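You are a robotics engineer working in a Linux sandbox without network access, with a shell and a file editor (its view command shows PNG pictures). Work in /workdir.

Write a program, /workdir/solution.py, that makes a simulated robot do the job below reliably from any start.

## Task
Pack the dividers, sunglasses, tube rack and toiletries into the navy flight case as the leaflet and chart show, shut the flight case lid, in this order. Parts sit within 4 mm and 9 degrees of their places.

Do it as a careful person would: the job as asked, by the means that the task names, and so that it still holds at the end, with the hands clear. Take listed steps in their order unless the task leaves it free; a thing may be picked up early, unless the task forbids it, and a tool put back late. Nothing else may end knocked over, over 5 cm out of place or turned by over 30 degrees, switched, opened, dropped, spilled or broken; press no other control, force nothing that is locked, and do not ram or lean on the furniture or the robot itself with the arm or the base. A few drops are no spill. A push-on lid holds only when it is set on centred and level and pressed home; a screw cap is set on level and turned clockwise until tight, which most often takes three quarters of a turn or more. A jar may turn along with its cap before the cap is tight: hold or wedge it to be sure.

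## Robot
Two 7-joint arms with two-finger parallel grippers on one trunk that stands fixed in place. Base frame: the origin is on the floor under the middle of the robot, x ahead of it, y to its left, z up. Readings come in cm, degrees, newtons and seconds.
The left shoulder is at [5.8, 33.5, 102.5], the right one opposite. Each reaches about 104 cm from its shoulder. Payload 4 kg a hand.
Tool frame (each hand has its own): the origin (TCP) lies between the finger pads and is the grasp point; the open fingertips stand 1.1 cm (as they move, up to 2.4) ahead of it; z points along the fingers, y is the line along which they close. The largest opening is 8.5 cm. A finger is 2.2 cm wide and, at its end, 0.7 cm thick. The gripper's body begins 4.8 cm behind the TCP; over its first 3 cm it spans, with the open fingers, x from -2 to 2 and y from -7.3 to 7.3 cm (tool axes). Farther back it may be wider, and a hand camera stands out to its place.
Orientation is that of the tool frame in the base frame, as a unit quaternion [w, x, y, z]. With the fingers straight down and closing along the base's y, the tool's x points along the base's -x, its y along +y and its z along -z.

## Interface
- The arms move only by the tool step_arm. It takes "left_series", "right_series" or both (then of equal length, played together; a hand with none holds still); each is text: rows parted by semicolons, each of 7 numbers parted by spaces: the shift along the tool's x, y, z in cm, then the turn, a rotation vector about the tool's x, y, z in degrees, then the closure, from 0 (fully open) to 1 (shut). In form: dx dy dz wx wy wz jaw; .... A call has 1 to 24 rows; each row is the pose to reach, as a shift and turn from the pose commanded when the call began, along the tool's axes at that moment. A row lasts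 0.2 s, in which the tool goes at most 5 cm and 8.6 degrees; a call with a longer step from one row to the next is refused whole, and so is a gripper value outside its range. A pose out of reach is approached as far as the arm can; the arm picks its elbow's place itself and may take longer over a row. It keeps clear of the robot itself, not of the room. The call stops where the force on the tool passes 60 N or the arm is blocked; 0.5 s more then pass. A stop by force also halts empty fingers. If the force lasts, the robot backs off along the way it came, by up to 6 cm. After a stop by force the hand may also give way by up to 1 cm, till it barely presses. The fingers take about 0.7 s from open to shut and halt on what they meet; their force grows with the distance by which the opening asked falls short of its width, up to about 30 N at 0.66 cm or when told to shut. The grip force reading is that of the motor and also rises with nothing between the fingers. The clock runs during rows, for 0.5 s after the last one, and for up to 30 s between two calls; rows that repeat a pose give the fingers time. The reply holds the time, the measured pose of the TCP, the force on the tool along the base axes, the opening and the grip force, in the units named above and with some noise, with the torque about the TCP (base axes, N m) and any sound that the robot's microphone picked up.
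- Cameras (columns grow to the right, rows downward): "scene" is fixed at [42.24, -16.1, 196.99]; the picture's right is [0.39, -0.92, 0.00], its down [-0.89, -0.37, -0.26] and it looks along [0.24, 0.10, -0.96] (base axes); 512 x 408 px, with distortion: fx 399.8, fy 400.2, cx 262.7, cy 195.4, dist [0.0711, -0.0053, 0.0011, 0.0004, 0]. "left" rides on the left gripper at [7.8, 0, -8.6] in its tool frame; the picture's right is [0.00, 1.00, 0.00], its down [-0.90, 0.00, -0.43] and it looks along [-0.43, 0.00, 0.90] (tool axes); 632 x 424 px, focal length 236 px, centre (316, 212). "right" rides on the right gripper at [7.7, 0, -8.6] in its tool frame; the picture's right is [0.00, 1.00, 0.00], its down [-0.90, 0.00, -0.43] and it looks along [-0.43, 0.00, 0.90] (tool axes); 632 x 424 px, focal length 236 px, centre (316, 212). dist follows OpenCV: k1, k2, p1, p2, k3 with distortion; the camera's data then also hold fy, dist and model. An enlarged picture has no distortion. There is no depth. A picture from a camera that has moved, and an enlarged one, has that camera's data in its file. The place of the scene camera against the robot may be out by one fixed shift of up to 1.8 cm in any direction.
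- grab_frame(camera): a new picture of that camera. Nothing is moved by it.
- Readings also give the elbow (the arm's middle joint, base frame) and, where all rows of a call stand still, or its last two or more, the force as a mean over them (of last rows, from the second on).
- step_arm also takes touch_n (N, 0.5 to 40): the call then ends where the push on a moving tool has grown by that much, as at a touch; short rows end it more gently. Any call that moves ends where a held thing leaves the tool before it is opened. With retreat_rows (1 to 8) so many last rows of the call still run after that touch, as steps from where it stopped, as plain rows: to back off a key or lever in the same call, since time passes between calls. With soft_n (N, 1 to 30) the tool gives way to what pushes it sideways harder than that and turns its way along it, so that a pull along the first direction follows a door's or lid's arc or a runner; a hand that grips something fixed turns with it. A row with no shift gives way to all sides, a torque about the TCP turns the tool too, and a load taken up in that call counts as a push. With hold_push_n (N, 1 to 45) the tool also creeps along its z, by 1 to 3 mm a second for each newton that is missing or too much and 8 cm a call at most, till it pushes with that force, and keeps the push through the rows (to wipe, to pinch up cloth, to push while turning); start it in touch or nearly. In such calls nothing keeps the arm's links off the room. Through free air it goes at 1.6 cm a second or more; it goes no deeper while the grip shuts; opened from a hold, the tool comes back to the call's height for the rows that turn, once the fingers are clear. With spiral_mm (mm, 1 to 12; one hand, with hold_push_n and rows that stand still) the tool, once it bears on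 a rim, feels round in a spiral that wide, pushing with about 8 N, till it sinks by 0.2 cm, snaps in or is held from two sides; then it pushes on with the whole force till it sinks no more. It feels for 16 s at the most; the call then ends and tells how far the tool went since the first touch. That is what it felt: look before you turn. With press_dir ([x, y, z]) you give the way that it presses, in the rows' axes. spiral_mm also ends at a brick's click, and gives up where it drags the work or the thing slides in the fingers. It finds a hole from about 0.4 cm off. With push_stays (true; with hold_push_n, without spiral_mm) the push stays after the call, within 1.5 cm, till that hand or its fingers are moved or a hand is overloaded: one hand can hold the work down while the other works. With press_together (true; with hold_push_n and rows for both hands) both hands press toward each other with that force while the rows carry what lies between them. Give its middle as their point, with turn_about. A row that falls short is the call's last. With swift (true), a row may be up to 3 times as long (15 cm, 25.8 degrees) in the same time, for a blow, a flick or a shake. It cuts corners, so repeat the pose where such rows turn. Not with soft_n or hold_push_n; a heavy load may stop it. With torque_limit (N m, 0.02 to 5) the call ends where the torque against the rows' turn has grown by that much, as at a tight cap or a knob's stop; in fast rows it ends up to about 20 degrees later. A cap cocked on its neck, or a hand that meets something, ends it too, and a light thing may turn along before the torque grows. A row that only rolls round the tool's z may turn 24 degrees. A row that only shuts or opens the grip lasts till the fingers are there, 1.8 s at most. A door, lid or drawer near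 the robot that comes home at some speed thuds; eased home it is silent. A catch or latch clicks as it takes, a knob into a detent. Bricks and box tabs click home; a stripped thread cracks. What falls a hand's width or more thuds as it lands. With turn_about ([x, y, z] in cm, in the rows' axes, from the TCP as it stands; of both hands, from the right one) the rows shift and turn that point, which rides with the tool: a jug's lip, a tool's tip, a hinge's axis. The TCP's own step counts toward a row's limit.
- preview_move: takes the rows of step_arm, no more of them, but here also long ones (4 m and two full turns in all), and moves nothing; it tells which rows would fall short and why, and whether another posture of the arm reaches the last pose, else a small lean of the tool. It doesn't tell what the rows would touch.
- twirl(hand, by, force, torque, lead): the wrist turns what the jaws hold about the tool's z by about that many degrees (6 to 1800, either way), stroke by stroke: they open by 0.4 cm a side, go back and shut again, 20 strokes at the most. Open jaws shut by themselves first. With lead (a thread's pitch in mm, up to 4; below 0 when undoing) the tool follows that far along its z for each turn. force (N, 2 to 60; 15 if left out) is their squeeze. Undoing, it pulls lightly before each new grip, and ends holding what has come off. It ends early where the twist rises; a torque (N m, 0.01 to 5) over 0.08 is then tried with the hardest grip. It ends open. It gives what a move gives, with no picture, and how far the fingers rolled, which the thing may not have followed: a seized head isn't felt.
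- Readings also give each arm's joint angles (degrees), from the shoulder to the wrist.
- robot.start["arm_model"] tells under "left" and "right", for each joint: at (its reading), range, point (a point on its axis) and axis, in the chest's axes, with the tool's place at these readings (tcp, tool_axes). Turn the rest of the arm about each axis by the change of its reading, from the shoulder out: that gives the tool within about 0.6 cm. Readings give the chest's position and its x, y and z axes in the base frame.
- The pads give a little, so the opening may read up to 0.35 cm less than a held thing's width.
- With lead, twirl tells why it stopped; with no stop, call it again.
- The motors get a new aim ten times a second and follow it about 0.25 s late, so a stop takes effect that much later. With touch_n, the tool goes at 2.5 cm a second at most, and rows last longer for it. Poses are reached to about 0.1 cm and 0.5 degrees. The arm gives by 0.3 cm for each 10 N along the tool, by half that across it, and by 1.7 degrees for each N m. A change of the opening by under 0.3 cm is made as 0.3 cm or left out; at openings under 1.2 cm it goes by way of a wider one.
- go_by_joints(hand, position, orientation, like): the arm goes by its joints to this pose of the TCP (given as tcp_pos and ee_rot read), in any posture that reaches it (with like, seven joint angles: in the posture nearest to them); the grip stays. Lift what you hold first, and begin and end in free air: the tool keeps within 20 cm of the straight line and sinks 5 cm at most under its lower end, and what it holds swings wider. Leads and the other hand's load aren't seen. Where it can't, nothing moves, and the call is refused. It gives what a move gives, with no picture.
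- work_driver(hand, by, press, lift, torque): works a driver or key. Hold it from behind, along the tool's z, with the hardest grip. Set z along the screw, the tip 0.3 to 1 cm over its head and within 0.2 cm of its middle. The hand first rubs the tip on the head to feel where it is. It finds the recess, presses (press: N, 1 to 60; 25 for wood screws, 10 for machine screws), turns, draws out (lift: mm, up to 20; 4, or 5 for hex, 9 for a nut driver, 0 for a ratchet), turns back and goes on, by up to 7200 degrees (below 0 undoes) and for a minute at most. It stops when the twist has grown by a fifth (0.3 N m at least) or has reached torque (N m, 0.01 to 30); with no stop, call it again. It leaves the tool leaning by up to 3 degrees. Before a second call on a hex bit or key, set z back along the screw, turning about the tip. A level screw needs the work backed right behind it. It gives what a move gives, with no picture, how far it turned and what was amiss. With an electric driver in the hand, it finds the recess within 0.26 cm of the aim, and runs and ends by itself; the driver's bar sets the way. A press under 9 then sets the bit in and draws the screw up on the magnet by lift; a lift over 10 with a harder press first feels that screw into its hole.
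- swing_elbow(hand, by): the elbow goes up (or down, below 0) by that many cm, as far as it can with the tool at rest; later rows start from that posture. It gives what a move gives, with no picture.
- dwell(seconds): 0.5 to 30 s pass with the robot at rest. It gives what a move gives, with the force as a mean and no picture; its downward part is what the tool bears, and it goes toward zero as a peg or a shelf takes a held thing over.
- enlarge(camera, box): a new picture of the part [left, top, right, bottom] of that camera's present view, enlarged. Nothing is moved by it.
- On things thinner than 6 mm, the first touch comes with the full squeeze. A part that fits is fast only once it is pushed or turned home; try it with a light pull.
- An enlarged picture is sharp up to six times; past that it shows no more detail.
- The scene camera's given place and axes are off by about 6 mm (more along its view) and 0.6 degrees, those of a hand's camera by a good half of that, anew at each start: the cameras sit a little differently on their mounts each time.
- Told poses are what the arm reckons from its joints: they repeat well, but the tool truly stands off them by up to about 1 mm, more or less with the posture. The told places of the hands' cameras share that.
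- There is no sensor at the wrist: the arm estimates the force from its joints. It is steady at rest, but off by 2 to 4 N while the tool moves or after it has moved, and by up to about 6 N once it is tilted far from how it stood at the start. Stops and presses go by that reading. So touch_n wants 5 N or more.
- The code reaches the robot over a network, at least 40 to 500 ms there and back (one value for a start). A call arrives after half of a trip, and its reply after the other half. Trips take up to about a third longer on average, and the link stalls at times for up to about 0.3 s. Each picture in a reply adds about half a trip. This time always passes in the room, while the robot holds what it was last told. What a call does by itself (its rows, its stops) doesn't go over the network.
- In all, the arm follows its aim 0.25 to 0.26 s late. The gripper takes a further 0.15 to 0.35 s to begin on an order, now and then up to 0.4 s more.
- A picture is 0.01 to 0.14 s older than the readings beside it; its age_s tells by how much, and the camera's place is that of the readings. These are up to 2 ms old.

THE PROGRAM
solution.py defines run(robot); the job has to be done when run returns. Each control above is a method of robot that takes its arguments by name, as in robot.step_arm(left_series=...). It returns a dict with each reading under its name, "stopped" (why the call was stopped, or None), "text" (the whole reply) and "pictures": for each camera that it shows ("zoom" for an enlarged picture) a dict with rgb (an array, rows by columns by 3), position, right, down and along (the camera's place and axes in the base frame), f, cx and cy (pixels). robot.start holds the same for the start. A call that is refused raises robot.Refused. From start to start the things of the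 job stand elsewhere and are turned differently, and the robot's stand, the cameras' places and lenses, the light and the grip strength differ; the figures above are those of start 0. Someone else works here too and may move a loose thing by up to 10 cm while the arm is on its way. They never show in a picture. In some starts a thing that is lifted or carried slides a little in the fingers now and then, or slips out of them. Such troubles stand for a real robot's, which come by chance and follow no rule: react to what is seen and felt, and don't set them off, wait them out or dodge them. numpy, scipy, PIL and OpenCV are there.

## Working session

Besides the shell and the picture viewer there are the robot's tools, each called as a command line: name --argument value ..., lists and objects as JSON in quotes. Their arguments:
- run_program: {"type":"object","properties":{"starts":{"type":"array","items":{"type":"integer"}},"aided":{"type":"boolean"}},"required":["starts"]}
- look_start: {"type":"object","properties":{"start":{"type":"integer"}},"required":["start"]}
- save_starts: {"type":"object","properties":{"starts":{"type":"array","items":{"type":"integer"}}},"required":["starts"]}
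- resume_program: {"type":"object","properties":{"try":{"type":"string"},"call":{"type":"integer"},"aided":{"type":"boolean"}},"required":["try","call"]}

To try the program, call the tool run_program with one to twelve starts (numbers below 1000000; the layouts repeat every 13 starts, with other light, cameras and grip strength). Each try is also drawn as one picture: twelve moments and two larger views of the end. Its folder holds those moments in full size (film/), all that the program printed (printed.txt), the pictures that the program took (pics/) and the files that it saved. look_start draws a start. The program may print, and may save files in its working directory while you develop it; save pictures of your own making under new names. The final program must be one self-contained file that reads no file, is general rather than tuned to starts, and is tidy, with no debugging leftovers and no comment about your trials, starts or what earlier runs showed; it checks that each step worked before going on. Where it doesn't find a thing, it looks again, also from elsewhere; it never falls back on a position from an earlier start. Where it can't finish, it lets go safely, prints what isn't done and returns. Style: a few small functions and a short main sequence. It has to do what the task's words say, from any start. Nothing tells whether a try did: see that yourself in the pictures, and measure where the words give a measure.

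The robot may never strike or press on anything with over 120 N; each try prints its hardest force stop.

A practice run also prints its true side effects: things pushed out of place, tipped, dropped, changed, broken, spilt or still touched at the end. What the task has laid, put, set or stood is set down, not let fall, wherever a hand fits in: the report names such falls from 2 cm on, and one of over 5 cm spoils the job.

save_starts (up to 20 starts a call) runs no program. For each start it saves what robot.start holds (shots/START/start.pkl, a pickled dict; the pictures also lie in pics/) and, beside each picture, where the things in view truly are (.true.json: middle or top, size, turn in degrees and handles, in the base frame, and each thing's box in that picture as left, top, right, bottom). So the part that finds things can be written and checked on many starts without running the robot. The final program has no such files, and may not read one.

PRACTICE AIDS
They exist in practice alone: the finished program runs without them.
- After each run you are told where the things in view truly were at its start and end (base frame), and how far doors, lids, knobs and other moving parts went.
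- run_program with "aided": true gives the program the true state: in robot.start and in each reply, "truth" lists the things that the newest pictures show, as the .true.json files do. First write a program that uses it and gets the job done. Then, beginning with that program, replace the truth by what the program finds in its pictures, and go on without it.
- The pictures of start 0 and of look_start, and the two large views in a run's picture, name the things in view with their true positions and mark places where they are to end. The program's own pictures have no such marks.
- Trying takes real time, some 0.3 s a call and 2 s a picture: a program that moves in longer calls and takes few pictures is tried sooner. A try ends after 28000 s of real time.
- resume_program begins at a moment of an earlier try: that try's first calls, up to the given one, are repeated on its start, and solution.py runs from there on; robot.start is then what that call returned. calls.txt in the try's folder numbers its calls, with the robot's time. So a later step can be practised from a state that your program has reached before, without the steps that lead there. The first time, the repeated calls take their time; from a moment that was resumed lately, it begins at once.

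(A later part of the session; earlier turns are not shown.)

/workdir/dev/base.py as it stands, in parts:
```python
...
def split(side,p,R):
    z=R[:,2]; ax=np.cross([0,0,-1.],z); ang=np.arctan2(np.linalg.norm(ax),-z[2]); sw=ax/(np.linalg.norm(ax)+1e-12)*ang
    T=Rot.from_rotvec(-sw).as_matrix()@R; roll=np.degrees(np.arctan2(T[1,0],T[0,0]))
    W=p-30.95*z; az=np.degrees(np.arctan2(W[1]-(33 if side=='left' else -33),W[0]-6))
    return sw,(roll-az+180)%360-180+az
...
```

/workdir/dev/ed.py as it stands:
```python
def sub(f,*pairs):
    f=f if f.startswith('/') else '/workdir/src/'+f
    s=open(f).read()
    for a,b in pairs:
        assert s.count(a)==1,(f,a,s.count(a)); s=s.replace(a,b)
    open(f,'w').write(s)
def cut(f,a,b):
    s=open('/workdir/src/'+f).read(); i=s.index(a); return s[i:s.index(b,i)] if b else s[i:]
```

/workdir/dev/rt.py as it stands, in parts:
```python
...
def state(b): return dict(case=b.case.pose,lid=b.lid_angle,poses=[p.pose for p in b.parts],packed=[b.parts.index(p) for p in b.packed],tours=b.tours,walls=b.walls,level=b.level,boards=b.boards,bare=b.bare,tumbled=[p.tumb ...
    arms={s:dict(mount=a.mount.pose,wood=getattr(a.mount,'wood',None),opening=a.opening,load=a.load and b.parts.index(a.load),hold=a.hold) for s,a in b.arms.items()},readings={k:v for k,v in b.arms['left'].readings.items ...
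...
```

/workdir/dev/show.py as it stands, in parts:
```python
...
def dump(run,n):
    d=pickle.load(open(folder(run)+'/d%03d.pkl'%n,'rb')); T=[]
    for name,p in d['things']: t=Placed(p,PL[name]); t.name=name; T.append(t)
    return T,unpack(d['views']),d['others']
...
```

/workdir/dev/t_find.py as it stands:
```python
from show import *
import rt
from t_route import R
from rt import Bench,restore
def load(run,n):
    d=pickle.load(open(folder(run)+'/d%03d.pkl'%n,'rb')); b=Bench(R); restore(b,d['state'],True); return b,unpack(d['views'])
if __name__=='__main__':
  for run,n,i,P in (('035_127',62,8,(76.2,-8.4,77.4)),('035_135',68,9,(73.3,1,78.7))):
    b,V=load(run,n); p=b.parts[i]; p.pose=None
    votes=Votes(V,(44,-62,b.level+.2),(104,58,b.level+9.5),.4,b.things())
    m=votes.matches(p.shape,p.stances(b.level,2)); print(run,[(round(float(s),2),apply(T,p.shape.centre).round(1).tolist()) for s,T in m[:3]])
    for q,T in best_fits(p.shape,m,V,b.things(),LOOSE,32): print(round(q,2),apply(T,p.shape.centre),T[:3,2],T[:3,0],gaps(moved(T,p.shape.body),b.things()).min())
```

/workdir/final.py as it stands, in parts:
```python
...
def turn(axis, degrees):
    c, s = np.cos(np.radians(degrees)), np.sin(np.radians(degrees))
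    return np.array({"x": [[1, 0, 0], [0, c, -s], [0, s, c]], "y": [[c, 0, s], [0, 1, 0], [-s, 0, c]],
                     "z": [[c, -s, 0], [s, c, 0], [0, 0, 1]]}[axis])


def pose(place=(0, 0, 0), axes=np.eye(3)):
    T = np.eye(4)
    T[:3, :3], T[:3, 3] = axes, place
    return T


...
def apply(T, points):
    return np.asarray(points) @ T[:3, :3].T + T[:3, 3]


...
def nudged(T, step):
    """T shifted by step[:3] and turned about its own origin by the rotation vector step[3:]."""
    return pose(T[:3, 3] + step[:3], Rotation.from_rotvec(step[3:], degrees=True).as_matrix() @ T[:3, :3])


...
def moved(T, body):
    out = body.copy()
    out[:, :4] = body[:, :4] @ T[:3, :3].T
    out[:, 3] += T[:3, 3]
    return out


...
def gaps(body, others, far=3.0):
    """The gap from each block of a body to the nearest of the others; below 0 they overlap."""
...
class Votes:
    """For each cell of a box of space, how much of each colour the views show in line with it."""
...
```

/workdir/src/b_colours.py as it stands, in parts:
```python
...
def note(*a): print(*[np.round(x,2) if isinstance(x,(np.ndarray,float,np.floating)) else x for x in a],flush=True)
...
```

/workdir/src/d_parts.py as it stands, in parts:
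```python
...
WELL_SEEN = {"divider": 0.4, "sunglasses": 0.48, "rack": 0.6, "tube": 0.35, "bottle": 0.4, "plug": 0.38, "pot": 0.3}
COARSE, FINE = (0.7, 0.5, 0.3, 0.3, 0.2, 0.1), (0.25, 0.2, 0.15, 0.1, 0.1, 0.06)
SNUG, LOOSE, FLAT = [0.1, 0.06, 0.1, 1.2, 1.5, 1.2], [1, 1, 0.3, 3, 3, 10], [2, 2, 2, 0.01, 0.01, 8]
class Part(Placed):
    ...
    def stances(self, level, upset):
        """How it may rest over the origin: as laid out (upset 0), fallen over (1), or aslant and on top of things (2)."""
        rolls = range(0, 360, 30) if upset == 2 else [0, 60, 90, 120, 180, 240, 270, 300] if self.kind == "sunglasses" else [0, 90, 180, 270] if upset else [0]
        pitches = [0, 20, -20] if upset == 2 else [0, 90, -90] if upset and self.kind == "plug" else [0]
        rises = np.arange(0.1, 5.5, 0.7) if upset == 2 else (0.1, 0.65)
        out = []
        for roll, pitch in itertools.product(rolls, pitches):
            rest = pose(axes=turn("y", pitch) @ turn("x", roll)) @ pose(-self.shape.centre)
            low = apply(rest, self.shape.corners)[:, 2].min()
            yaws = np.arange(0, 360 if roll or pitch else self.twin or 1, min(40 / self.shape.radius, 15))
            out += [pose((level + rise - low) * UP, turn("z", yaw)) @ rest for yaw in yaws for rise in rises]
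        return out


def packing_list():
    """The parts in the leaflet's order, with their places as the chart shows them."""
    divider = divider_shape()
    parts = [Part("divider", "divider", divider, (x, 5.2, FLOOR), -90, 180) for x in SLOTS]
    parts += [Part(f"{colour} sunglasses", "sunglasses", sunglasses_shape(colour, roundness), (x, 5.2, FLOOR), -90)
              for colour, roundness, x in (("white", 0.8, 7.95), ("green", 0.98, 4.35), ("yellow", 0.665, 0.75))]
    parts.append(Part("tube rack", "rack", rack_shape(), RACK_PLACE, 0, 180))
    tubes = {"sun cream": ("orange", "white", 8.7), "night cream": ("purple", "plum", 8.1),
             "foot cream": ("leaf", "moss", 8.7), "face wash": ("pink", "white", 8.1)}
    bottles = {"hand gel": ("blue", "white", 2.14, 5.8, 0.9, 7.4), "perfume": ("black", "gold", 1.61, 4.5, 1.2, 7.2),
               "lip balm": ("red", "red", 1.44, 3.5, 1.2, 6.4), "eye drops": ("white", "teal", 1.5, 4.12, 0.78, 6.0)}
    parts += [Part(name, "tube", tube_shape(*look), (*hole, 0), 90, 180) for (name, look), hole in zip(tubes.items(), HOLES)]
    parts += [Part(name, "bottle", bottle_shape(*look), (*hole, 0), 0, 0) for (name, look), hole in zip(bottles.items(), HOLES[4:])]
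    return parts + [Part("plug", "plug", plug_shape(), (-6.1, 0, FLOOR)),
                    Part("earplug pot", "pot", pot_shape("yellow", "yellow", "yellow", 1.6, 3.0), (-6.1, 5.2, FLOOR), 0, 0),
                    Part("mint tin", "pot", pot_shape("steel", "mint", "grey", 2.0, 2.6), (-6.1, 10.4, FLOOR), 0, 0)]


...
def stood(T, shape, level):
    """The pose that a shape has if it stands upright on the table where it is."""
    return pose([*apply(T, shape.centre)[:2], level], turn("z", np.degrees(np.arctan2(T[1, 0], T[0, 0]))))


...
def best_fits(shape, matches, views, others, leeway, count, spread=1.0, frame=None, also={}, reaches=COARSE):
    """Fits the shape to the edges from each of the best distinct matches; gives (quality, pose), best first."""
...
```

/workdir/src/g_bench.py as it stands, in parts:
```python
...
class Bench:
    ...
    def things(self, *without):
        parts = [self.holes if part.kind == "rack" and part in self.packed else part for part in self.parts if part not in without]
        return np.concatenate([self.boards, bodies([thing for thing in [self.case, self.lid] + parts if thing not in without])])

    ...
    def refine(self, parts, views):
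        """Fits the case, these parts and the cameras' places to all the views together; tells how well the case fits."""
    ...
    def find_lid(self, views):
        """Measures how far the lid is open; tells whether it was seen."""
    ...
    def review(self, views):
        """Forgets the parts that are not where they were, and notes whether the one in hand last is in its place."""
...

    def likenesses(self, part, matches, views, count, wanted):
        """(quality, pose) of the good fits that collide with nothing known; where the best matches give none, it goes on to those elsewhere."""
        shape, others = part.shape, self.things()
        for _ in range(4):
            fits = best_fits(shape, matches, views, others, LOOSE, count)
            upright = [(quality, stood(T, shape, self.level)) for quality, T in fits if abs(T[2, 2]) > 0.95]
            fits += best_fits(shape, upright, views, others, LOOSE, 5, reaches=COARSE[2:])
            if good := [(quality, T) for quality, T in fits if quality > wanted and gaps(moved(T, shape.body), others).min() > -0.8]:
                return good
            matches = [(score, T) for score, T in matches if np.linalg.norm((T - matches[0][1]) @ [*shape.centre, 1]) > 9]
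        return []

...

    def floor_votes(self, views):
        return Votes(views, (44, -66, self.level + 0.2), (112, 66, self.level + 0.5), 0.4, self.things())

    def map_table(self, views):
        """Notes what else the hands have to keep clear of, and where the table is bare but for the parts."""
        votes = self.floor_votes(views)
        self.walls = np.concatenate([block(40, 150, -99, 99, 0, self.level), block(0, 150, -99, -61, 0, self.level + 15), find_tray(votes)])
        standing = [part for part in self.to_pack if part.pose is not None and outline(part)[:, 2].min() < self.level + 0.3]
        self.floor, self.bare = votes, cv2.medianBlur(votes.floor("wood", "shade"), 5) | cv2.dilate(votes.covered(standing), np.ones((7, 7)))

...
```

View /workdir/v/a.png

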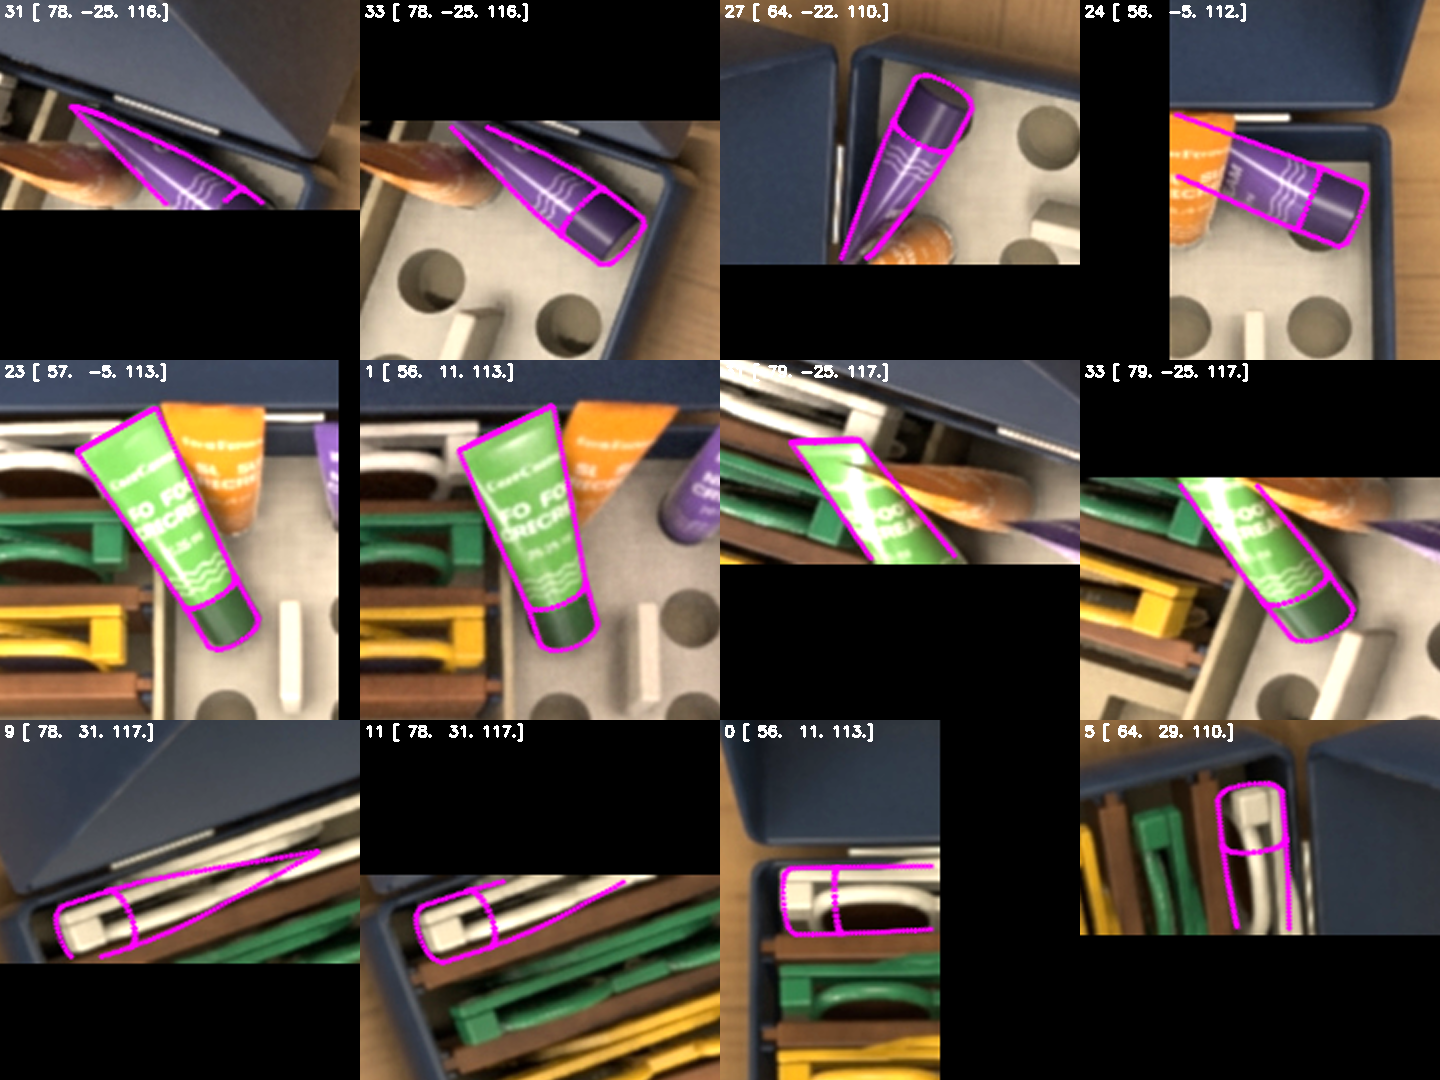

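```bash
cd /workdir/dev; export OMP_NUM_THREADS=1 OPENBLAS_NUM_THREADS=1
cat > t_x.py <<'E'
from ed import *
old=cut('d_parts.py','        rolls = range(0, 360, 30)','def packing_list')
new='''        if self.long:
            rolls = [[0], [0, 90, 180, 270], range(0, 360, 30)][upset] if upset == 2 or self.kind != "sunglasses" else [0, 60, 90, 120, 180, 240, 270, 300]
            rests = [turn("y", pitch) @ turn("x", roll) for roll in rolls for pitch in ((0, 20, -20) if upset == 2 else (0,))]
        else:
            step = (360, 90, 22.5)[upset]
            rests = [turn("x", roll) @ turn("z", spin) for roll in np.arange(0, 181, step) for spin in np.arange(0, roll and self.twin or 1, max(step, 45))]
        out = []
        for rest in (pose(axes=axes) @ pose(-self.shape.centre) for axes in rests):
            low, rises = apply(rest, self.shape.corners)[:, 2].min(), np.arange(0.1, 5.5, 0.7) if upset == 2 else (0.1, 0.65)
            yaws = np.arange(0, 360 if rest[2, 2] < 1 else self.twin or 1, min(40 / self.shape.radius, 15))
            out += [pose((level + rise - low) * UP, turn("z", yaw)) @ rest for yaw in yaws for rise in rises]
        return out


'''
sub('d_parts.py',(old,new))
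open('/workdir/src/d_parts.py','a').write('''

def jolted_fits(shape, fits, views, others):
    """Further fits, begun all round the best ones so far, which may have stuck on wrong edges."""
    half, more = np.ptp(shape.corners, axis=0) / 2, []
    for jolts in np.random.default_rng(0).normal(0, np.r_[0.5, 0.5, 0.5, 35 / np.sqrt(half @ half - half ** 2)], (2, 30, 6)):
        best = sorted(fits + more, key=lambda result: -result[0])[:2]
        starts = [(1, T @ nudged(pose(shape.centre), jolt) @ pose(-shape.centre)) for _, T in best for jolt in jolts]
        more += best_fits(shape, starts, views, others, [1, 1, 1, 8, 8, 8], 99, 0, reaches=COARSE[1:])
    return more
''')
old=cut('g_bench.py','    def likenesses','    def floor_votes')
new='''    def has_room(self, shape, T):
        """Whether a shape can be at a pose; it may stick in one of the rack's holes."""
        return gaps(moved(T, shape.body), self.things(self.holes)).min() > -0.8 and gaps(moved(T, shape.body), self.things()).min() > -1.7

    def likenesses(self, part, matches, views, upset, wanted):
        """(quality, pose) of the good fits that collide with nothing known; where the best matches give none, it goes on to those elsewhere."""
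        shape, others = part.shape, self.things()
        for _ in range(4):
            fits = best_fits(shape, matches, views, others, LOOSE, (16 if part.long else 8) + 12 * upset)
            upright = [(quality, stood(T, shape, self.level)) for quality, T in fits if abs(T[2, 2]) > 0.95]
            fits += best_fits(shape, upright, views, others, LOOSE, 5, reaches=COARSE[2:])
            fits += jolted_fits(shape, fits, views, others) if upset else []
            if good := [(quality, T) for quality, T in fits if quality > wanted and self.has_room(shape, T)]:
                return good
            matches = [(score, T) for score, T in matches if np.linalg.norm((T - matches[0][1]) @ [*shape.centre, 1]) > 9]
        return []

    def find_parts(self, views, upset, doubt):
        """Searches the views for the parts whose poses are not known, and takes the clearest finds first."""
        lost = [part for part in self.parts if part.pose is None]
        votes = Votes(views, (44, -62, self.level + 0.2), (104, 58, self.level + 9.5), 0.4, self.things())
        found = []
        for shape, part in {part.shape: part for part in lost}.items():
            matches, wanted = votes.matches(shape, part.stances(self.level, upset)), WELL_SEEN[part.kind] + doubt
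            found += [(quality - wanted, shape, T) for quality, T in self.likenesses(part, matches, views, upset, wanted)]
        for margin, shape, T in sorted(found, key=lambda result: -result[0] - 0.04 * (result[2][2, 2] > 0.9)):
            part = next((part for part in lost if part.shape is shape and part.pose is None), None)
            if part and self.has_room(shape, T):
                part.pose, part.tumbled = T, upset > 0
                note('  found',part.name,upset,margin+WELL_SEEN[part.kind]+doubt,apply(T,shape.centre),T[2,:3]) if self.tours>1 or upset or T[2,2]<.95 else 0

'''
sub('g_bench.py',(old,new))
E
python t_x.py; sed -n '/def stances/,/return out/p' ../src_old12/d_parts.py | head -4
cat > t_re.py <<'E'
"""t_re.py run n ... : the search of a survey, again"""
from t_find import *
from rt import *
import rt,b_colours
def refind(run,n):
    b,V=load(run,n); b.tours=max(b.tours,2)
    b.refine([],V); b.find_lid(V[::3]); b.review(V); lost=[p for p in b.parts if p.pose is None]
    for upset,doubt in ((1,.08),(2,0)):
        if any(p.pose is None for p in b.parts): b.find_parts(V,upset,doubt)
    b.map_table(V); return b,V,lost
if __name__=='__main__':
    a=sys.argv[1:]; import io,contextlib
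    while a:
        t0=time.process_time(); o=io.StringIO()
        with contextlib.redirect_stdout(o): b,V,lost=refind(a[0],int(a[1]))
        print(a[:2],[p.name for p in lost],'%.0fs'%(time.process_time()-t0),*[l for l in o.getvalue().split('\n') if 'found' in l],flush=True)
        pickle.dump(state(b),open('cache/re_%s_%s.pkl'%tuple(a[:2]),'wb')); a=a[2:]
E
timeout 570 python t_re.py 035_127 62 035_135 68 035_128 74 035_126 5 035_129 74
```

```text
    def stances(self, level, upset):
        """How it may rest over the origin: as laid out (upset 0), fallen over (1), or aslant and on top of things (2)."""
        rolls = range(0, 360, 30) if upset == 2 else [0, 60, 90, 120, 180, 240, 270, 300] if self.kind == "sunglasses" else [0, 90, 180, 270] if upset else [0]
        pitches = [0, 20, -20] if upset == 2 else [0, 90, -90] if upset and self.kind == "plug" else [0]
['035_127', '62'] ['night cream'] 59s   found night cream 2 0.41 [75.6  -8.4  77.36] [ 0.99 -0.07  0.12]
['035_135', '68'] ['foot cream'] 75s
['035_128', '74'] ['hand gel'] 39s   found hand gel 2 0.66 [60.56  2.49 77.07] [ 0.03  1.   -0.01]
['035_126', '5'] ['divider', 'divider'] 79s
['035_129', '74'] ['foot cream'] 18s   found foot cream 1 0.48 [ 68.77 -10.37  80.24] [-0.01 -0.02  1.  ]
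```

```bash
cd /workdir/dev; export OMP_NUM_THREADS=1 OPENBLAS_NUM_THREADS=1
cat > t_x.py <<'E'
from t_find import *
from rt import *
for run,n,i in (('035_135',68,9),('035_126',5,0)):
    b,V=load(run,n); b.refine([],V); b.review(V); p=b.parts[i]
    votes=Votes(V,(44,-62,b.level+.2),(104,58,b.level+9.5),.4,b.things())
    m=votes.matches(p.shape,p.stances(b.level,2)); print([(round(float(s),2),apply(T,p.shape.centre).round(1).tolist(),T[:3,2].round(1).tolist()) for s,T in m[:3]])
    F=best_fits(p.shape,m,V,b.things(),LOOSE,32+8*p.long); G=jolted_fits(p.shape,F,V,b.things())
    for q,T in F[:3]+G[:2]+G[5:7]: print('  ',round(q,2),apply(T,p.shape.centre),T[:3,2],T[:3,0],'%.2f %.2f'%(gaps(moved(T,p.shape.body),b.things()).min(),gaps(moved(T,p.shape.body),b.things(b.holes)).min()))
E
timeout 570 python t_x.py | tail -16
```

```text
   0.26 [72.5   1.32 78.74] [-0.74 -0.27 -0.62] [-0.14 -0.83  0.53] -1.06 -0.67
   0.5 [72.44  1.04 78.43] [0.7  0.44 0.57] [-0.36  0.9  -0.26] -1.20 -1.20
   0.34 [72.62  1.33 77.98] [0.77 0.57 0.29] [-0.59  0.46  0.66] -0.65 -0.65
   0.53 [72.44  1.08 78.56] [0.68 0.44 0.59] [-0.27  0.89 -0.36] -1.23 -1.23
   0.53 [72.44  1.08 78.56] [0.68 0.44 0.59] [-0.27  0.89 -0.36] -1.22 -1.22
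refine 0.63 [68.14  4.97 73.91]
  review divider 0.05 362.18 
  review divider 0.26 243.24 
[(0.46, [51.2, 30.8, 76.2], [-0.0, 0.0, -1.0]), (0.44, [51.2, 30.8, 75.5], [-0.0, 0.0, -1.0]), (0.44, [51.2, 29.2, 76.9], [-0.0, 0.0, -1.0])]
   0.38 [50.67 28.31 75.56] [ 0.05 -0.   -1.  ] [ 0.02 -1.    0.  ] 3.00 3.00
   0.38 [50.68 28.3  75.52] [-0.06 -0.    1.  ] [-0.02  1.    0.  ] 3.00 3.00
   0.35 [51.53 31.02 74.7 ] [-0.96 -0.01 -0.28] [-0.01  1.   -0.  ] 3.00 3.00
   0.38 [50.67 28.31 75.56] [ 0.05 -0.   -1.  ] [ 0.02 -1.    0.  ] 3.00 3.00
   0.38 [50.68 28.31 75.56] [ 0.06 -0.   -1.  ] [ 0.02 -1.    0.  ] 3.00 3.00
   0.39 [50.71 28.31 75.6 ] [ 0.08  0.   -1.  ] [ 0.01 -1.   -0.  ] 3.00 3.00
   0.38 [50.68 28.31 75.56] [ 0.06 -0.   -1.  ] [ 0.02 -1.    0.  ] 3.00 3.00
```

```bash
cd /workdir; ls src src_old12 dev | head -80; wc -l src/*.py
```

```text
dev:
__pycache__
after.txt
ba.py
base.py
before.txt
build.py
cache
cal.pkl
case_fit.pkl
case_fit2.pkl
cases.pkl
colours.pkl
colours_old.pkl
crop.py
data.py
drv_drop.py
drv_full.py
drv_pack.py
drv_push.py
drv_six.py
e1.py
ed.py
f_case.py
f_case2.py
f_parts.py
f_parts2.py
found0.pkl
found1.pkl
found10.pkl
found11.pkl
found12.pkl
found2.pkl
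found3.pkl
found4.pkl
found5.pkl
found6.pkl
found7.pkl
found8.pkl
found9.pkl
gt.pkl
gt_old.pkl
k2.py
kin.py
lay.py
m_case.py
m_parts.py
meas.py
o1
o1.txt
o2
o_sun.py
off.py
ortho.py
parts_fit.pkl
parts_fit2.pkl
r1.txt
routes0.pkl
routes1.pkl
routes10.pkl
routes2.pkl
routes3.pkl
routes4.pkl
routes5.pkl
routes6.pkl
routes8.pkl
rt.py
samples.pkl
samples2.pkl
show.py
showc.py
sun_new.log
sun_old.log
surveys.py
sv.py
t_bd.py
t_case0.py
t_cls.py
t_col.py
t_crop.py
   288 src/a_geometry.py
    10 src/b_colours.py
   207 src/b_shapes.py
   277 src/c_vision.py
   119 src/d_parts.py
   152 src/e_arm.py
   227 src/f_plan.py
   233 src/g_bench.py
   422 src/h_work.py
  1935 total
```

```bash
cd /workdir; diff -r src src_old12 | head -200
```

```text
diff -r src/d_parts.py src_old12/d_parts.py
35,40c35,37
<         if self.long:
<             rolls = [[0], [0, 90, 180, 270], range(0, 360, 30)][upset] if upset == 2 or self.kind != "sunglasses" else [0, 60, 90, 120, 180, 240, 270, 300]
<             rests = [turn("y", pitch) @ turn("x", roll) for roll in rolls for pitch in ((0, 20, -20) if upset == 2 else (0,))]
<         else:
<             step = (360, 90, 22.5)[upset]
<             rests = [turn("x", roll) @ turn("z", spin) for roll in np.arange(0, 181, step) for spin in np.arange(0, roll and self.twin or 1, max(step, 45))]
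---
>         rolls = range(0, 360, 30) if upset == 2 else [0, 60, 90, 120, 180, 240, 270, 300] if self.kind == "sunglasses" else [0, 90, 180, 270] if upset else [0]
>         pitches = [0, 20, -20] if upset == 2 else [0, 90, -90] if upset and self.kind == "plug" else [0]
>         rises = np.arange(0.1, 5.5, 0.7) if upset == 2 else (0.1, 0.65)
42,44c39,42
<         for rest in (pose(axes=axes) @ pose(-self.shape.centre) for axes in rests):
<             low, rises = apply(rest, self.shape.corners)[:, 2].min(), np.arange(0.1, 5.5, 0.7) if upset == 2 else (0.1, 0.65)
<             yaws = np.arange(0, 360 if rest[2, 2] < 1 else self.twin or 1, min(40 / self.shape.radius, 15))
---
>         for roll, pitch in itertools.product(rolls, pitches):
>             rest = pose(axes=turn("y", pitch) @ turn("x", roll)) @ pose(-self.shape.centre)
>             low = apply(rest, self.shape.corners)[:, 2].min()
>             yaws = np.arange(0, 360 if roll or pitch else self.twin or 1, min(40 / self.shape.radius, 15))
110,119d107
< 
< 
< def jolted_fits(shape, fits, views, others):
<     """Further fits, begun all round the best ones so far, which may have stuck on wrong edges."""
<     half, more = np.ptp(shape.corners, axis=0) / 2, []
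<     for jolts in np.random.default_rng(0).normal(0, np.r_[0.5, 0.5, 0.5, 35 / np.sqrt(half @ half - half ** 2)], (2, 30, 6)):
<         best = sorted(fits + more, key=lambda result: -result[0])[:2]
<         starts = [(1, T @ nudged(pose(shape.centre), jolt) @ pose(-shape.centre)) for _, T in best for jolt in jolts]
<         more += best_fits(shape, starts, views, others, [1, 1, 1, 8, 8, 8], 99, 0, reaches=COARSE[1:])
<     return more
diff -r src/g_bench.py src_old12/g_bench.py
146,150c146
<     def has_room(self, shape, T):
<         """Whether a shape can be at a pose; it may stick in one of the rack's holes."""
<         return gaps(moved(T, shape.body), self.things(self.holes)).min() > -0.8 and gaps(moved(T, shape.body), self.things()).min() > -1.7
< 
<     def likenesses(self, part, matches, views, upset, wanted):
---
>     def likenesses(self, part, matches, views, count, wanted):
154c150
<             fits = best_fits(shape, matches, views, others, LOOSE, (16 if part.long else 8) + 12 * upset)
---
>             fits = best_fits(shape, matches, views, others, LOOSE, count)
157,158c153
<             fits += jolted_fits(shape, fits, views, others) if upset else []
<             if good := [(quality, T) for quality, T in fits if quality > wanted and self.has_room(shape, T)]:
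---
>             if good := [(quality, T) for quality, T in fits if quality > wanted and gaps(moved(T, shape.body), others).min() > -0.8]:
170c165
<             found += [(quality - wanted, shape, T) for quality, T in self.likenesses(part, matches, views, upset, wanted)]
---
>             found += [(quality - wanted, shape, T) for quality, T in self.likenesses(part, matches, views, (16 if part.long else 8) + 12 * upset, wanted)]
173c168
<             if part and self.has_room(shape, T):
---
>             if part and gaps(moved(T, shape.body), self.things()).min() > -0.8:
```

```bash
cd /workdir; cat src/g_bench.py src/d_parts.py
```

```text
from f_plan import *
# ---------------------------------------------------------------- the work place

STATIONS = [(50, 8, 102, 30, 0, 0), (60, 18, 102, 10, 0, 80), (72, 30, 106, 28, -10, -20), (66, 46, 100, 35, -70, -80), (50, 38, 102, 30, 0, 0)]
TILES = [(0, 0, 316, 212), (316, 0, 632, 212), (0, 190, 316, 402), (316, 190, 632, 402)]


def station(side, x, y, z, tilt, heading, roll):
    """A tool pose given for the left arm, mirrored for the right one."""
    s = SIDES[side]
    return pose((x, s * y, z), tool_axes(tilt, s * heading, s * roll))


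class Bench:
    """The robot's arms and all that is known of the table."""

    def __init__(self, robot):
        readings = dict(robot.start)
        self.arms = {side: Arm(robot, side, readings) for side in SIDES}
        self.case, self.lid, self.lid_angle = Placed(None, case_shape()), Placed(None, lid_shape()), LID_OPEN
        self.holes, self.parts, self.packed, self.tours = Placed(None, rack_shape(True)), packing_list(), [], 0
        self.walls = np.concatenate([block(40, 150, -99, 99, 0, 90), block(79, 150, -99, 99, 0, 100)])
        self.level, self.boards, self.floor, self.bare = None, NOTHING, None, None

    @property
    def to_pack(self):
        return [part for part in self.parts if part not in self.packed]

    def holder(self, part):
        return self.holes if part.kind in ("tube", "bottle") else self.case

    def goal(self, part):
        return self.holder(part).pose @ part.place

    def settle(self):
        """Lets the lid, the rack's holes and the packed parts follow the case."""
        self.lid.pose, self.holes.pose = lid_pose(self.case.pose, self.lid_angle), self.case.pose @ pose(RACK_PLACE)
        for part in (part for part in self.parts if part in self.packed):
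            part.pose = self.goal(part)

    def things(self, *without):
        parts = [self.holes if part.kind == "rack" and part in self.packed else part for part in self.parts if part not in without]
        return np.concatenate([self.boards, bodies([thing for thing in [self.case, self.lid] + parts if thing not in without])])

    def obstacles(self, arm, *without):
        return np.concatenate([self.walls, self.things(arm.load, *without), self.arms[OTHER[arm.side]].body])

    def rest(self, side):
        """Where an idle hand waits, with its camera on the case."""
        y = 0 if self.case.pose is None else np.clip(self.case.pose[1, 3], -10, 10)
        return shifted(station(side, 46, 32, 102, 55, -50, -50), [0, y, 0])

    def travel(self, arm, target):
        arm.travel(target, self.obstacles(arm), [station(arm.side, 55, y, 104, 25, 0, 0) for y in (30, 5)])

    def park(self, arm):
        if apart(arm.tool, self.rest(arm.side))[0] > 2:
            self.travel(arm, self.rest(arm.side))
        if arm.opening:
            arm.set_jaws(0)

    def look(self, points):
        """A close view of these points from each camera that has them before it."""
        views = []
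        for side, arm in self.arms.items():
            local = apply(inv(arm.tool @ arm.mount.pose), points.mean(0))
            if (abs(local[:2]) * FOCAL < local[2] * FIELD / 2).all():
                views += arm.pictures([arm.frame(points)], self.arms[OTHER[side]].body)
        return views

    def tour(self):
        """Views of the whole table, taken by each empty hand in turn, and from other places each time."""
        views, aside = [], turn("z", 140 * self.tours + 120) @ [5.0 * bool(self.tours), 0, 0]
        self.tours += 1
        for arm in sorted(self.arms.values(), key=lambda arm: arm.tool[0, 3], reverse=True):
            self.park(arm)
        for side, arm in self.arms.items():
            own = []
            for T in (station(side, *place) for place in STATIONS):
                with suppress(Trouble):
                    self.travel(arm, T if clearance(side, shifted(T, aside), 0, self.obstacles(arm)) < 2 else shifted(T, aside))
                own += arm.pictures(TILES, self.arms[OTHER[side]].body)
            arm.mount.wood = wood_shade(own)
            self.park(arm)
            views += own + arm.pictures(TILES[:2] + [(200, 70, 432, 226)], self.arms[OTHER[side]].body)
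        return views

    def refine(self, parts, views):
        """Fits the case, these parts and the cameras' places to all the views together; tells how well the case fits."""
        free = springs(self.case, FLAT)
        for arm in self.arms.values():
            free |= springs(arm.mount, [0.03 if self.packed else 0.37] * 6)
        for view in views:
            free |= springs(view.stand, [0.04] * 3 + [0.05] * 3)
        for part in parts:
            free |= springs(part, LOOSE)
        seen = fit([self.case] + parts, views, free, (0.5, 0.4, 0.3, 0.2, 0.1, 0.1), self.things(self.case, *parts))
        self.level = self.case.pose[2, 3]
        self.settle()
        note('refine',seen[self.case][0],self.case.pose[:3,3])
        return seen[self.case][0]

    def find_case(self, views):
        """Finds the case with its open lid, and by it how the cameras sit on the hands."""
        votes = Votes(views, (40, -50, 66), (105, 50, 106), 1.2, NOTHING)
        matches = votes.matches(open_case_shape(), [pose((0, 0, z), turn("z", yaw)) for z in np.arange(68, 80, 1.2) for yaw in range(-60, 61, 6)])
        results = []
        for _, T in matches[:3]:
            self.case.pose = T
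            seen = fit([self.case], views[::2] + views[1::4], springs(self.case, FLAT), (1.5, 1.2, 1.0, 0.7, 0.5, 0.3), NOTHING)
            results.append((seen[self.case][0], self.case.pose))
        self.case.pose = max(results, key=lambda result: result[0])[1]
        self.settle()
        if self.refine([], views) < 0.4:
            raise Trouble("the open case is not to be seen")

    def find_lid(self, views):
        """Measures how far the lid is open; tells whether it was seen."""
        for angles, wanted in (([self.lid_angle], 0.35), (range(0, 106, 4), 0.25)):
            guesses = [(1, lid_pose(self.case.pose, angle)) for angle in angles]
            quality, T = best_fits(self.lid.shape, guesses, views, self.things(self.lid), [0.05, 0.05, 0.05, 0.01, 3, 0.01], 99, 0, self.case.pose @ HINGE)[0]
            note('lid',quality,rotvec((inv(self.case.pose) @ T)[:3, :3])[1],DEBUG('lid',[Placed(T,self.lid.shape)],views[:2],self.case.body))
            if quality > wanted:
                self.lid_angle = rotvec((inv(self.case.pose) @ T)[:3, :3])[1]
                self.settle()
                return True
        return False

    def review(self, views):
        """Forgets the parts that are not where they were, and notes whether the one in hand last is in its place."""
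        for part in self.to_pack[:1]:
            if part.pose is None and self.tours > 1:
                part.pose = self.goal(part)
        for part in (part for part in self.parts if part.pose is not None):
            quality, length = fit([part], views, springs(part, LOOSE), COARSE[2:], self.things(part))[part]
            note('  review',part.name,quality,length,part.error(self.goal(part)) if part in self.packed else '') if part in self.packed or quality<WELL_SEEN[part.kind] else 0
            if part not in self.packed:
                part.pose = part.pose if quality > WELL_SEEN[part.kind] else None
            elif quality < 0.12 and length > 60:
                self.packed.remove(part)
                part.pose = None
            elif quality > WELL_SEEN[part.kind] and (part.error(self.goal(part)) > [0.5, 10]).any():
                self.packed.remove(part)
        self.settle()

    def has_room(self, shape, T):
        """Whether a shape can be at a pose; it may stick in one of the rack's holes."""
        return gaps(moved(T, shape.body), self.things(self.holes)).min() > -0.8 and gaps(moved(T, shape.body), self.things()).min() > -1.7

    def likenesses(self, part, matches, views, upset, wanted):
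        """(quality, pose) of the good fits that collide with nothing known; where the best matches give none, it goes on to those elsewhere."""
        shape, others = part.shape, self.things()
        for _ in range(4):
            fits = best_fits(shape, matches, views, others, LOOSE, (16 if part.long else 8) + 12 * upset)
            upright = [(quality, stood(T, shape, self.level)) for quality, T in fits if abs(T[2, 2]) > 0.95]
            fits += best_fits(shape, upright, views, others, LOOSE, 5, reaches=COARSE[2:])
            fits += jolted_fits(shape, fits, views, others) if upset else []
            if good := [(quality, T) for quality, T in fits if quality > wanted and self.has_room(shape, T)]:
                return good
            matches = [(score, T) for score, T in matches if np.linalg.norm((T - matches[0][1]) @ [*shape.centre, 1]) > 9]
        return []

    def find_parts(self, views, upset, doubt):
        """Searches the views for the parts whose poses are not known, and takes the clearest finds first."""
        lost = [part for part in self.parts if part.pose is None]
        votes = Votes(views, (44, -62, self.level + 0.2), (104, 58, self.level + 9.5), 0.4, self.things())
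        found = []
        for shape, part in {part.shape: part for part in lost}.items():
            matches, wanted = votes.matches(shape, part.stances(self.level, upset)), WELL_SEEN[part.kind] + doubt
            found += [(quality - wanted, shape, T) for quality, T in self.likenesses(part, matches, views, upset, wanted)]
        for margin, shape, T in sorted(found, key=lambda result: -result[0] - 0.04 * (result[2][2, 2] > 0.9)):
            part = next((part for part in lost if part.shape is shape and part.pose is None), None)
            if part and self.has_room(shape, T):
                part.pose, part.tumbled = T, upset > 0
                note('  found',part.name,upset,margin+WELL_SEEN[part.kind]+doubt,apply(T,shape.centre),T[2,:3]) if self.tours>1 or upset or T[2,2]<.95 else 0

    def floor_votes(self, views):
        return Votes(views, (44, -66, self.level + 0.2), (112, 66, self.level + 0.5), 0.4, self.things())

    def map_table(self, views):
        """Notes what else the hands have to keep clear of, and where the table is bare but for the parts."""
        votes = self.floor_votes(views)
        self.walls = np.concatenate([block(40, 150, -99, 99, 0, self.level), block(0, 150, -99, -61, 0, self.level + 15), find_tray(votes)])
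        standing = [part for part in self.to_pack if part.pose is not None and outline(part)[:, 2].min() < self.level + 0.3]
        self.floor, self.bare = votes, cv2.medianBlur(votes.floor("wood", "shade"), 5) | cv2.dilate(votes.covered(standing), np.ones((7, 7)))

    def survey(self):
        """Looks the table over and brings all poses up to date."""
        views = self.tour()
        DEBUG('survey',[],views,NOTHING)
        if self.case.pose is None or (self.lid_angle > 30 and self.refine([], views) < 0.35):
            self.find_case(views)
        if not len(self.boards):
            self.boards = find_boards(self.floor_votes(views))
        self.find_lid(views[::3])
        self.review(views)
        if self.tours == 1:
            self.find_parts(views, 0, 0)
            self.refine([part for part in self.parts if part.pose is not None], views)
        for upset, doubt in ((1, 0.08), (2, 0)):
            if any(part.pose is None for part in self.parts):
                self.find_parts(views, upset, doubt)
        self.map_table(views)
        note('missing',[p.name for p in self.parts if p.pose is None])

    def stages(self, part):
        """Upright poses for a part at five places on the bare table, the handiest first."""
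        free = self.bare & ~self.floor.covered([other for other in self.parts if other is not part and other.pose is not None])
        room = cv2.distanceTransform(np.pad(free, 1), cv2.DIST_L2, 5)[1:-1, 1:-1] * self.floor.step
        cells = np.argwhere(room > 2.5)[::7]
        spots, others, found = self.floor.places(cells), self.things(part), []
        worth = np.minimum(room[tuple(cells.T)], 4 + part.shape.radius) - 0.12 * np.hypot(2 * (spots[:, 0] - 64), spots[:, 1] - self.case.pose[1, 3])
        for spot in spots[np.argsort(-worth)]:
            if len(found) < 5 and all(np.linalg.norm(spot - poses[0][:2, 3]) > 8 for poses in found):
                poses = [pose([*spot, self.level], turn("z", yaw)) for yaw in range(0, part.twin or 1, 45)]
                poses = [T for T in poses if room[tuple(self.floor.cells(outline(part, T)).T)].min() > 0.8
                         and gaps(moved(T, part.shape.body), others).min() > 1]
                found += [poses] * bool(poses)
        return [T for poses in found for T in poses]

    def planner(self, part, packing, lid_angle=None, without=None, stages=()):
        """A planner for a part, which may brush past the sunglasses and dividers that stand loose beside it.

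        It may suppose that the lid stands at another angle, or that another part is gone.
        """
        soft = [other for other in self.to_pack if other.kind in ("divider", "sunglasses") and other not in (part, without)]
        lid = self.lid.body if lid_angle is None else moved(lid_pose(self.case.pose, lid_angle), self.lid.shape.body)
        slim = bodies(soft)
        slim[:, 4, 1] = np.maximum(slim[:, 4, 1] - 0.25, 0.05)
        fixed = np.concatenate([self.walls, self.things(part, self.lid, without, *soft), lid, slim])
        obstacles = {side: np.concatenate([fixed, moved(self.rest(OTHER[side]), hand_body(0.0))]) for side in SIDES}
        joints = {side: arm.read("joint angles") for side, arm in self.arms.items() if arm.load is part}
        return Planner(part, self.goal(part) if packing else None, obstacles | {None: fixed}, self.level, stages or self.stages(part), joints)
from c_vision import *
# ---------------------------------------------------------------- the things to pack

# For each kind of part: how deep it goes into its holder, and how well its edges must be met to count as seen.
ENTRY = {"divider": 3.4, "sunglasses": 3.4, "rack": 3.4, "tube": 1.5, "bottle": 1.5, "plug": 0.9, "pot": 0.9}
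WELL_SEEN = {"divider": 0.4, "sunglasses": 0.48, "rack": 0.6, "tube": 0.35, "bottle": 0.4, "plug": 0.38, "pot": 0.3}
COARSE, FINE = (0.7, 0.5, 0.3, 0.3, 0.2, 0.1), (0.25, 0.2, 0.15, 0.1, 0.1, 0.06)
SNUG, LOOSE, FLAT = [0.1, 0.06, 0.1, 1.2, 1.5, 1.2], [1, 1, 0.3, 3, 3, 10], [2, 2, 2, 0.01, 0.01, 8]


class Part(Placed):
    """A thing to pack. Its place is given in its holder, the case or the rack; turns about its z by twin look alike.

    Its play is how it may shift and turn between the pads, against which a divider lies flat.
    Its failures are the places of the TCP where setting it down did not work; its misses, in its own frame, where taking it did not.
    """

    def __init__(self, name, kind, shape, place, yaw=0.0, twin=360):
        super().__init__(None, shape)
        self.name, self.kind, self.twin = name, kind, twin
        self.place = pose(place, turn("z", yaw))
        self.twins = np.array([pose(axes=turn("z", yaw)) for yaw in range(0, 360, twin or 12)])
        self.play = np.multiply(SNUG, [1, 1, 1, 0.04 if kind == "divider" else 1, 1, 1])
        self.long, self.tumbled, self.failures, self.misses = kind in ("divider", "sunglasses", "rack"), False, [], []

    def error(self, T):
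        """By what distance and angle the part is off a pose, but for turns that look alike."""
        angle = min(apart(self.pose, twin)[1] for twin in T @ self.twins)
        if not self.twin:
            angle = np.degrees(np.arccos(np.clip(self.pose[:3, 2] @ T[:3, 2], -1, 1)))
        return np.array([np.linalg.norm(apply(self.pose, self.shape.centre) - apply(T, self.shape.centre)), angle])

    def stances(self, level, upset):
        """How it may rest over the origin: as laid out (upset 0), fallen over (1), or aslant and on top of things (2)."""
        if self.long:
            rolls = [[0], [0, 90, 180, 270], range(0, 360, 30)][upset] if upset == 2 or self.kind != "sunglasses" else [0, 60, 90, 120, 180, 240, 270, 300]
            rests = [turn("y", pitch) @ turn("x", roll) for roll in rolls for pitch in ((0, 20, -20) if upset == 2 else (0,))]
        else:
            step = (360, 90, 22.5)[upset]
            rests = [turn("x", roll) @ turn("z", spin) for roll in np.arange(0, 181, step) for spin in np.arange(0, roll and self.twin or 1, max(step, 45))]
        out = []
        for rest in (pose(axes=axes) @ pose(-self.shape.centre) for axes in rests):
            low, rises = apply(rest, self.shape.corners)[:, 2].min(), np.arange(0.1, 5.5, 0.7) if upset == 2 else (0.1, 0.65)
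            yaws = np.arange(0, 360 if rest[2, 2] < 1 else self.twin or 1, min(40 / self.shape.radius, 15))
            out += [pose((level + rise - low) * UP, turn("z", yaw)) @ rest for yaw in yaws for rise in rises]
        return out


def packing_list():
    """The parts in the leaflet's order, with their places as the chart shows them."""
    divider = divider_shape()
    parts = [Part("divider", "divider", divider, (x, 5.2, FLOOR), -90, 180) for x in SLOTS]
    parts += [Part(f"{colour} sunglasses", "sunglasses", sunglasses_shape(colour, roundness), (x, 5.2, FLOOR), -90)
              for colour, roundness, x in (("white", 0.8, 7.95), ("green", 0.98, 4.35), ("yellow", 0.665, 0.75))]
    parts.append(Part("tube rack", "rack", rack_shape(), RACK_PLACE, 0, 180))
    tubes = {"sun cream": ("orange", "white", 8.7), "night cream": ("purple", "plum", 8.1),
             "foot cream": ("leaf", "moss", 8.7), "face wash": ("pink", "white", 8.1)}
    bottles = {"hand gel": ("blue", "white", 2.14, 5.8, 0.9, 7.4), "perfume": ("black", "gold", 1.61, 4.5, 1.2, 7.2),
               "lip balm": ("red", "red", 1.44, 3.5, 1.2, 6.4), "eye drops": ("white", "teal", 1.5, 4.12, 0.78, 6.0)}
    parts += [Part(name, "tube", tube_shape(*look), (*hole, 0), 90, 180) for (name, look), hole in zip(tubes.items(), HOLES)]
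    parts += [Part(name, "bottle", bottle_shape(*look), (*hole, 0), 0, 0) for (name, look), hole in zip(bottles.items(), HOLES[4:])]
    return parts + [Part("plug", "plug", plug_shape(), (-6.1, 0, FLOOR)),
                    Part("earplug pot", "pot", pot_shape("yellow", "yellow", "yellow", 1.6, 3.0), (-6.1, 5.2, FLOOR), 0, 0),
                    Part("mint tin", "pot", pot_shape("steel", "mint", "grey", 2.0, 2.6), (-6.1, 10.4, FLOOR), 0, 0)]


def bodies(things):
    return np.concatenate([NOTHING] + [thing.body for thing in things if thing.pose is not None])


def stood(T, shape, level):
    """The pose that a shape has if it stands upright on the table where it is."""
    return pose([*apply(T, shape.centre)[:2], level], turn("z", np.degrees(np.arctan2(T[1, 0], T[0, 0]))))


def lettering(pot, views, others):
    """1 if the views show lettering on the pot's top, -1 if they show it plain, 0 if they do not show it."""
    points = apply(pot.pose, lathe(*((radius, 2 * pot.shape.centre[2]) for radius in (0.25, 0.45, 0.65, 0.85))))
    signs = [0]
    for view in views:
        eye, pixels = view.camera[:3, 3], view.project(points)[0]
        clear = first_hit(eye, points - eye, np.concatenate([view.hands, others]), 0.2) > 1
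        if unit(eye - points[0]) @ pot.pose[:3, 2] > 0.3 and view.holds(pixels).all() and clear.all():
            low, high = np.percentile(view.rgb[tuple(pixels.astype(int).T[::-1])][:, 0], (5, 95))
            signs.append(1 if low < 0.75 * high else -1)
    return max(signs) or min(signs)


def best_fits(shape, matches, views, others, leeway, count, spread=1.0, frame=None, also={}, reaches=COARSE):
    """Fits the shape to the edges from each of the best distinct matches; gives (quality, pose), best first."""
    def fitted(T, rounds):
        thing, before = Placed(T, shape), [placed.pose for placed in also]
        quality = fit([thing], views, springs(thing, leeway, frame) | also, rounds, others)[thing][0]
        for placed, where in zip(also, before):
            placed.pose = where
        return quality, thing.pose

    def alike(T, other):
        return np.linalg.norm(apply(T, shape.centre) - apply(other, shape.centre)) < 1.5 * spread and apart(T, other)[1] < 25 * spread

    def distinct(ranked, most):
        kept = []
        for score, T in ranked:
            if len(kept) < most and score >= 0.35 * ranked[0][0] and not any(alike(T, other) for other in kept):
                kept.append(T)
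        return kept

    rough = sorted((fitted(T, reaches[:3]) for T in distinct(matches, count)), key=lambda result: -result[0])
    return sorted((fitted(T, reaches) for T in distinct(rough, 5)), key=lambda result: -result[0])


def jolted_fits(shape, fits, views, others):
    """Further fits, begun all round the best ones so far, which may have stuck on wrong edges."""
    half, more = np.ptp(shape.corners, axis=0) / 2, []
    for jolts in np.random.default_rng(0).normal(0, np.r_[0.5, 0.5, 0.5, 35 / np.sqrt(half @ half - half ** 2)], (2, 30, 6)):
        best = sorted(fits + more, key=lambda result: -result[0])[:2]
        starts = [(1, T @ nudged(pose(shape.centre), jolt) @ pose(-shape.centre)) for _, T in best for jolt in jolts]
        more += best_fits(shape, starts, views, others, [1, 1, 1, 8, 8, 8], 99, 0, reaches=COARSE[1:])
    return more
```

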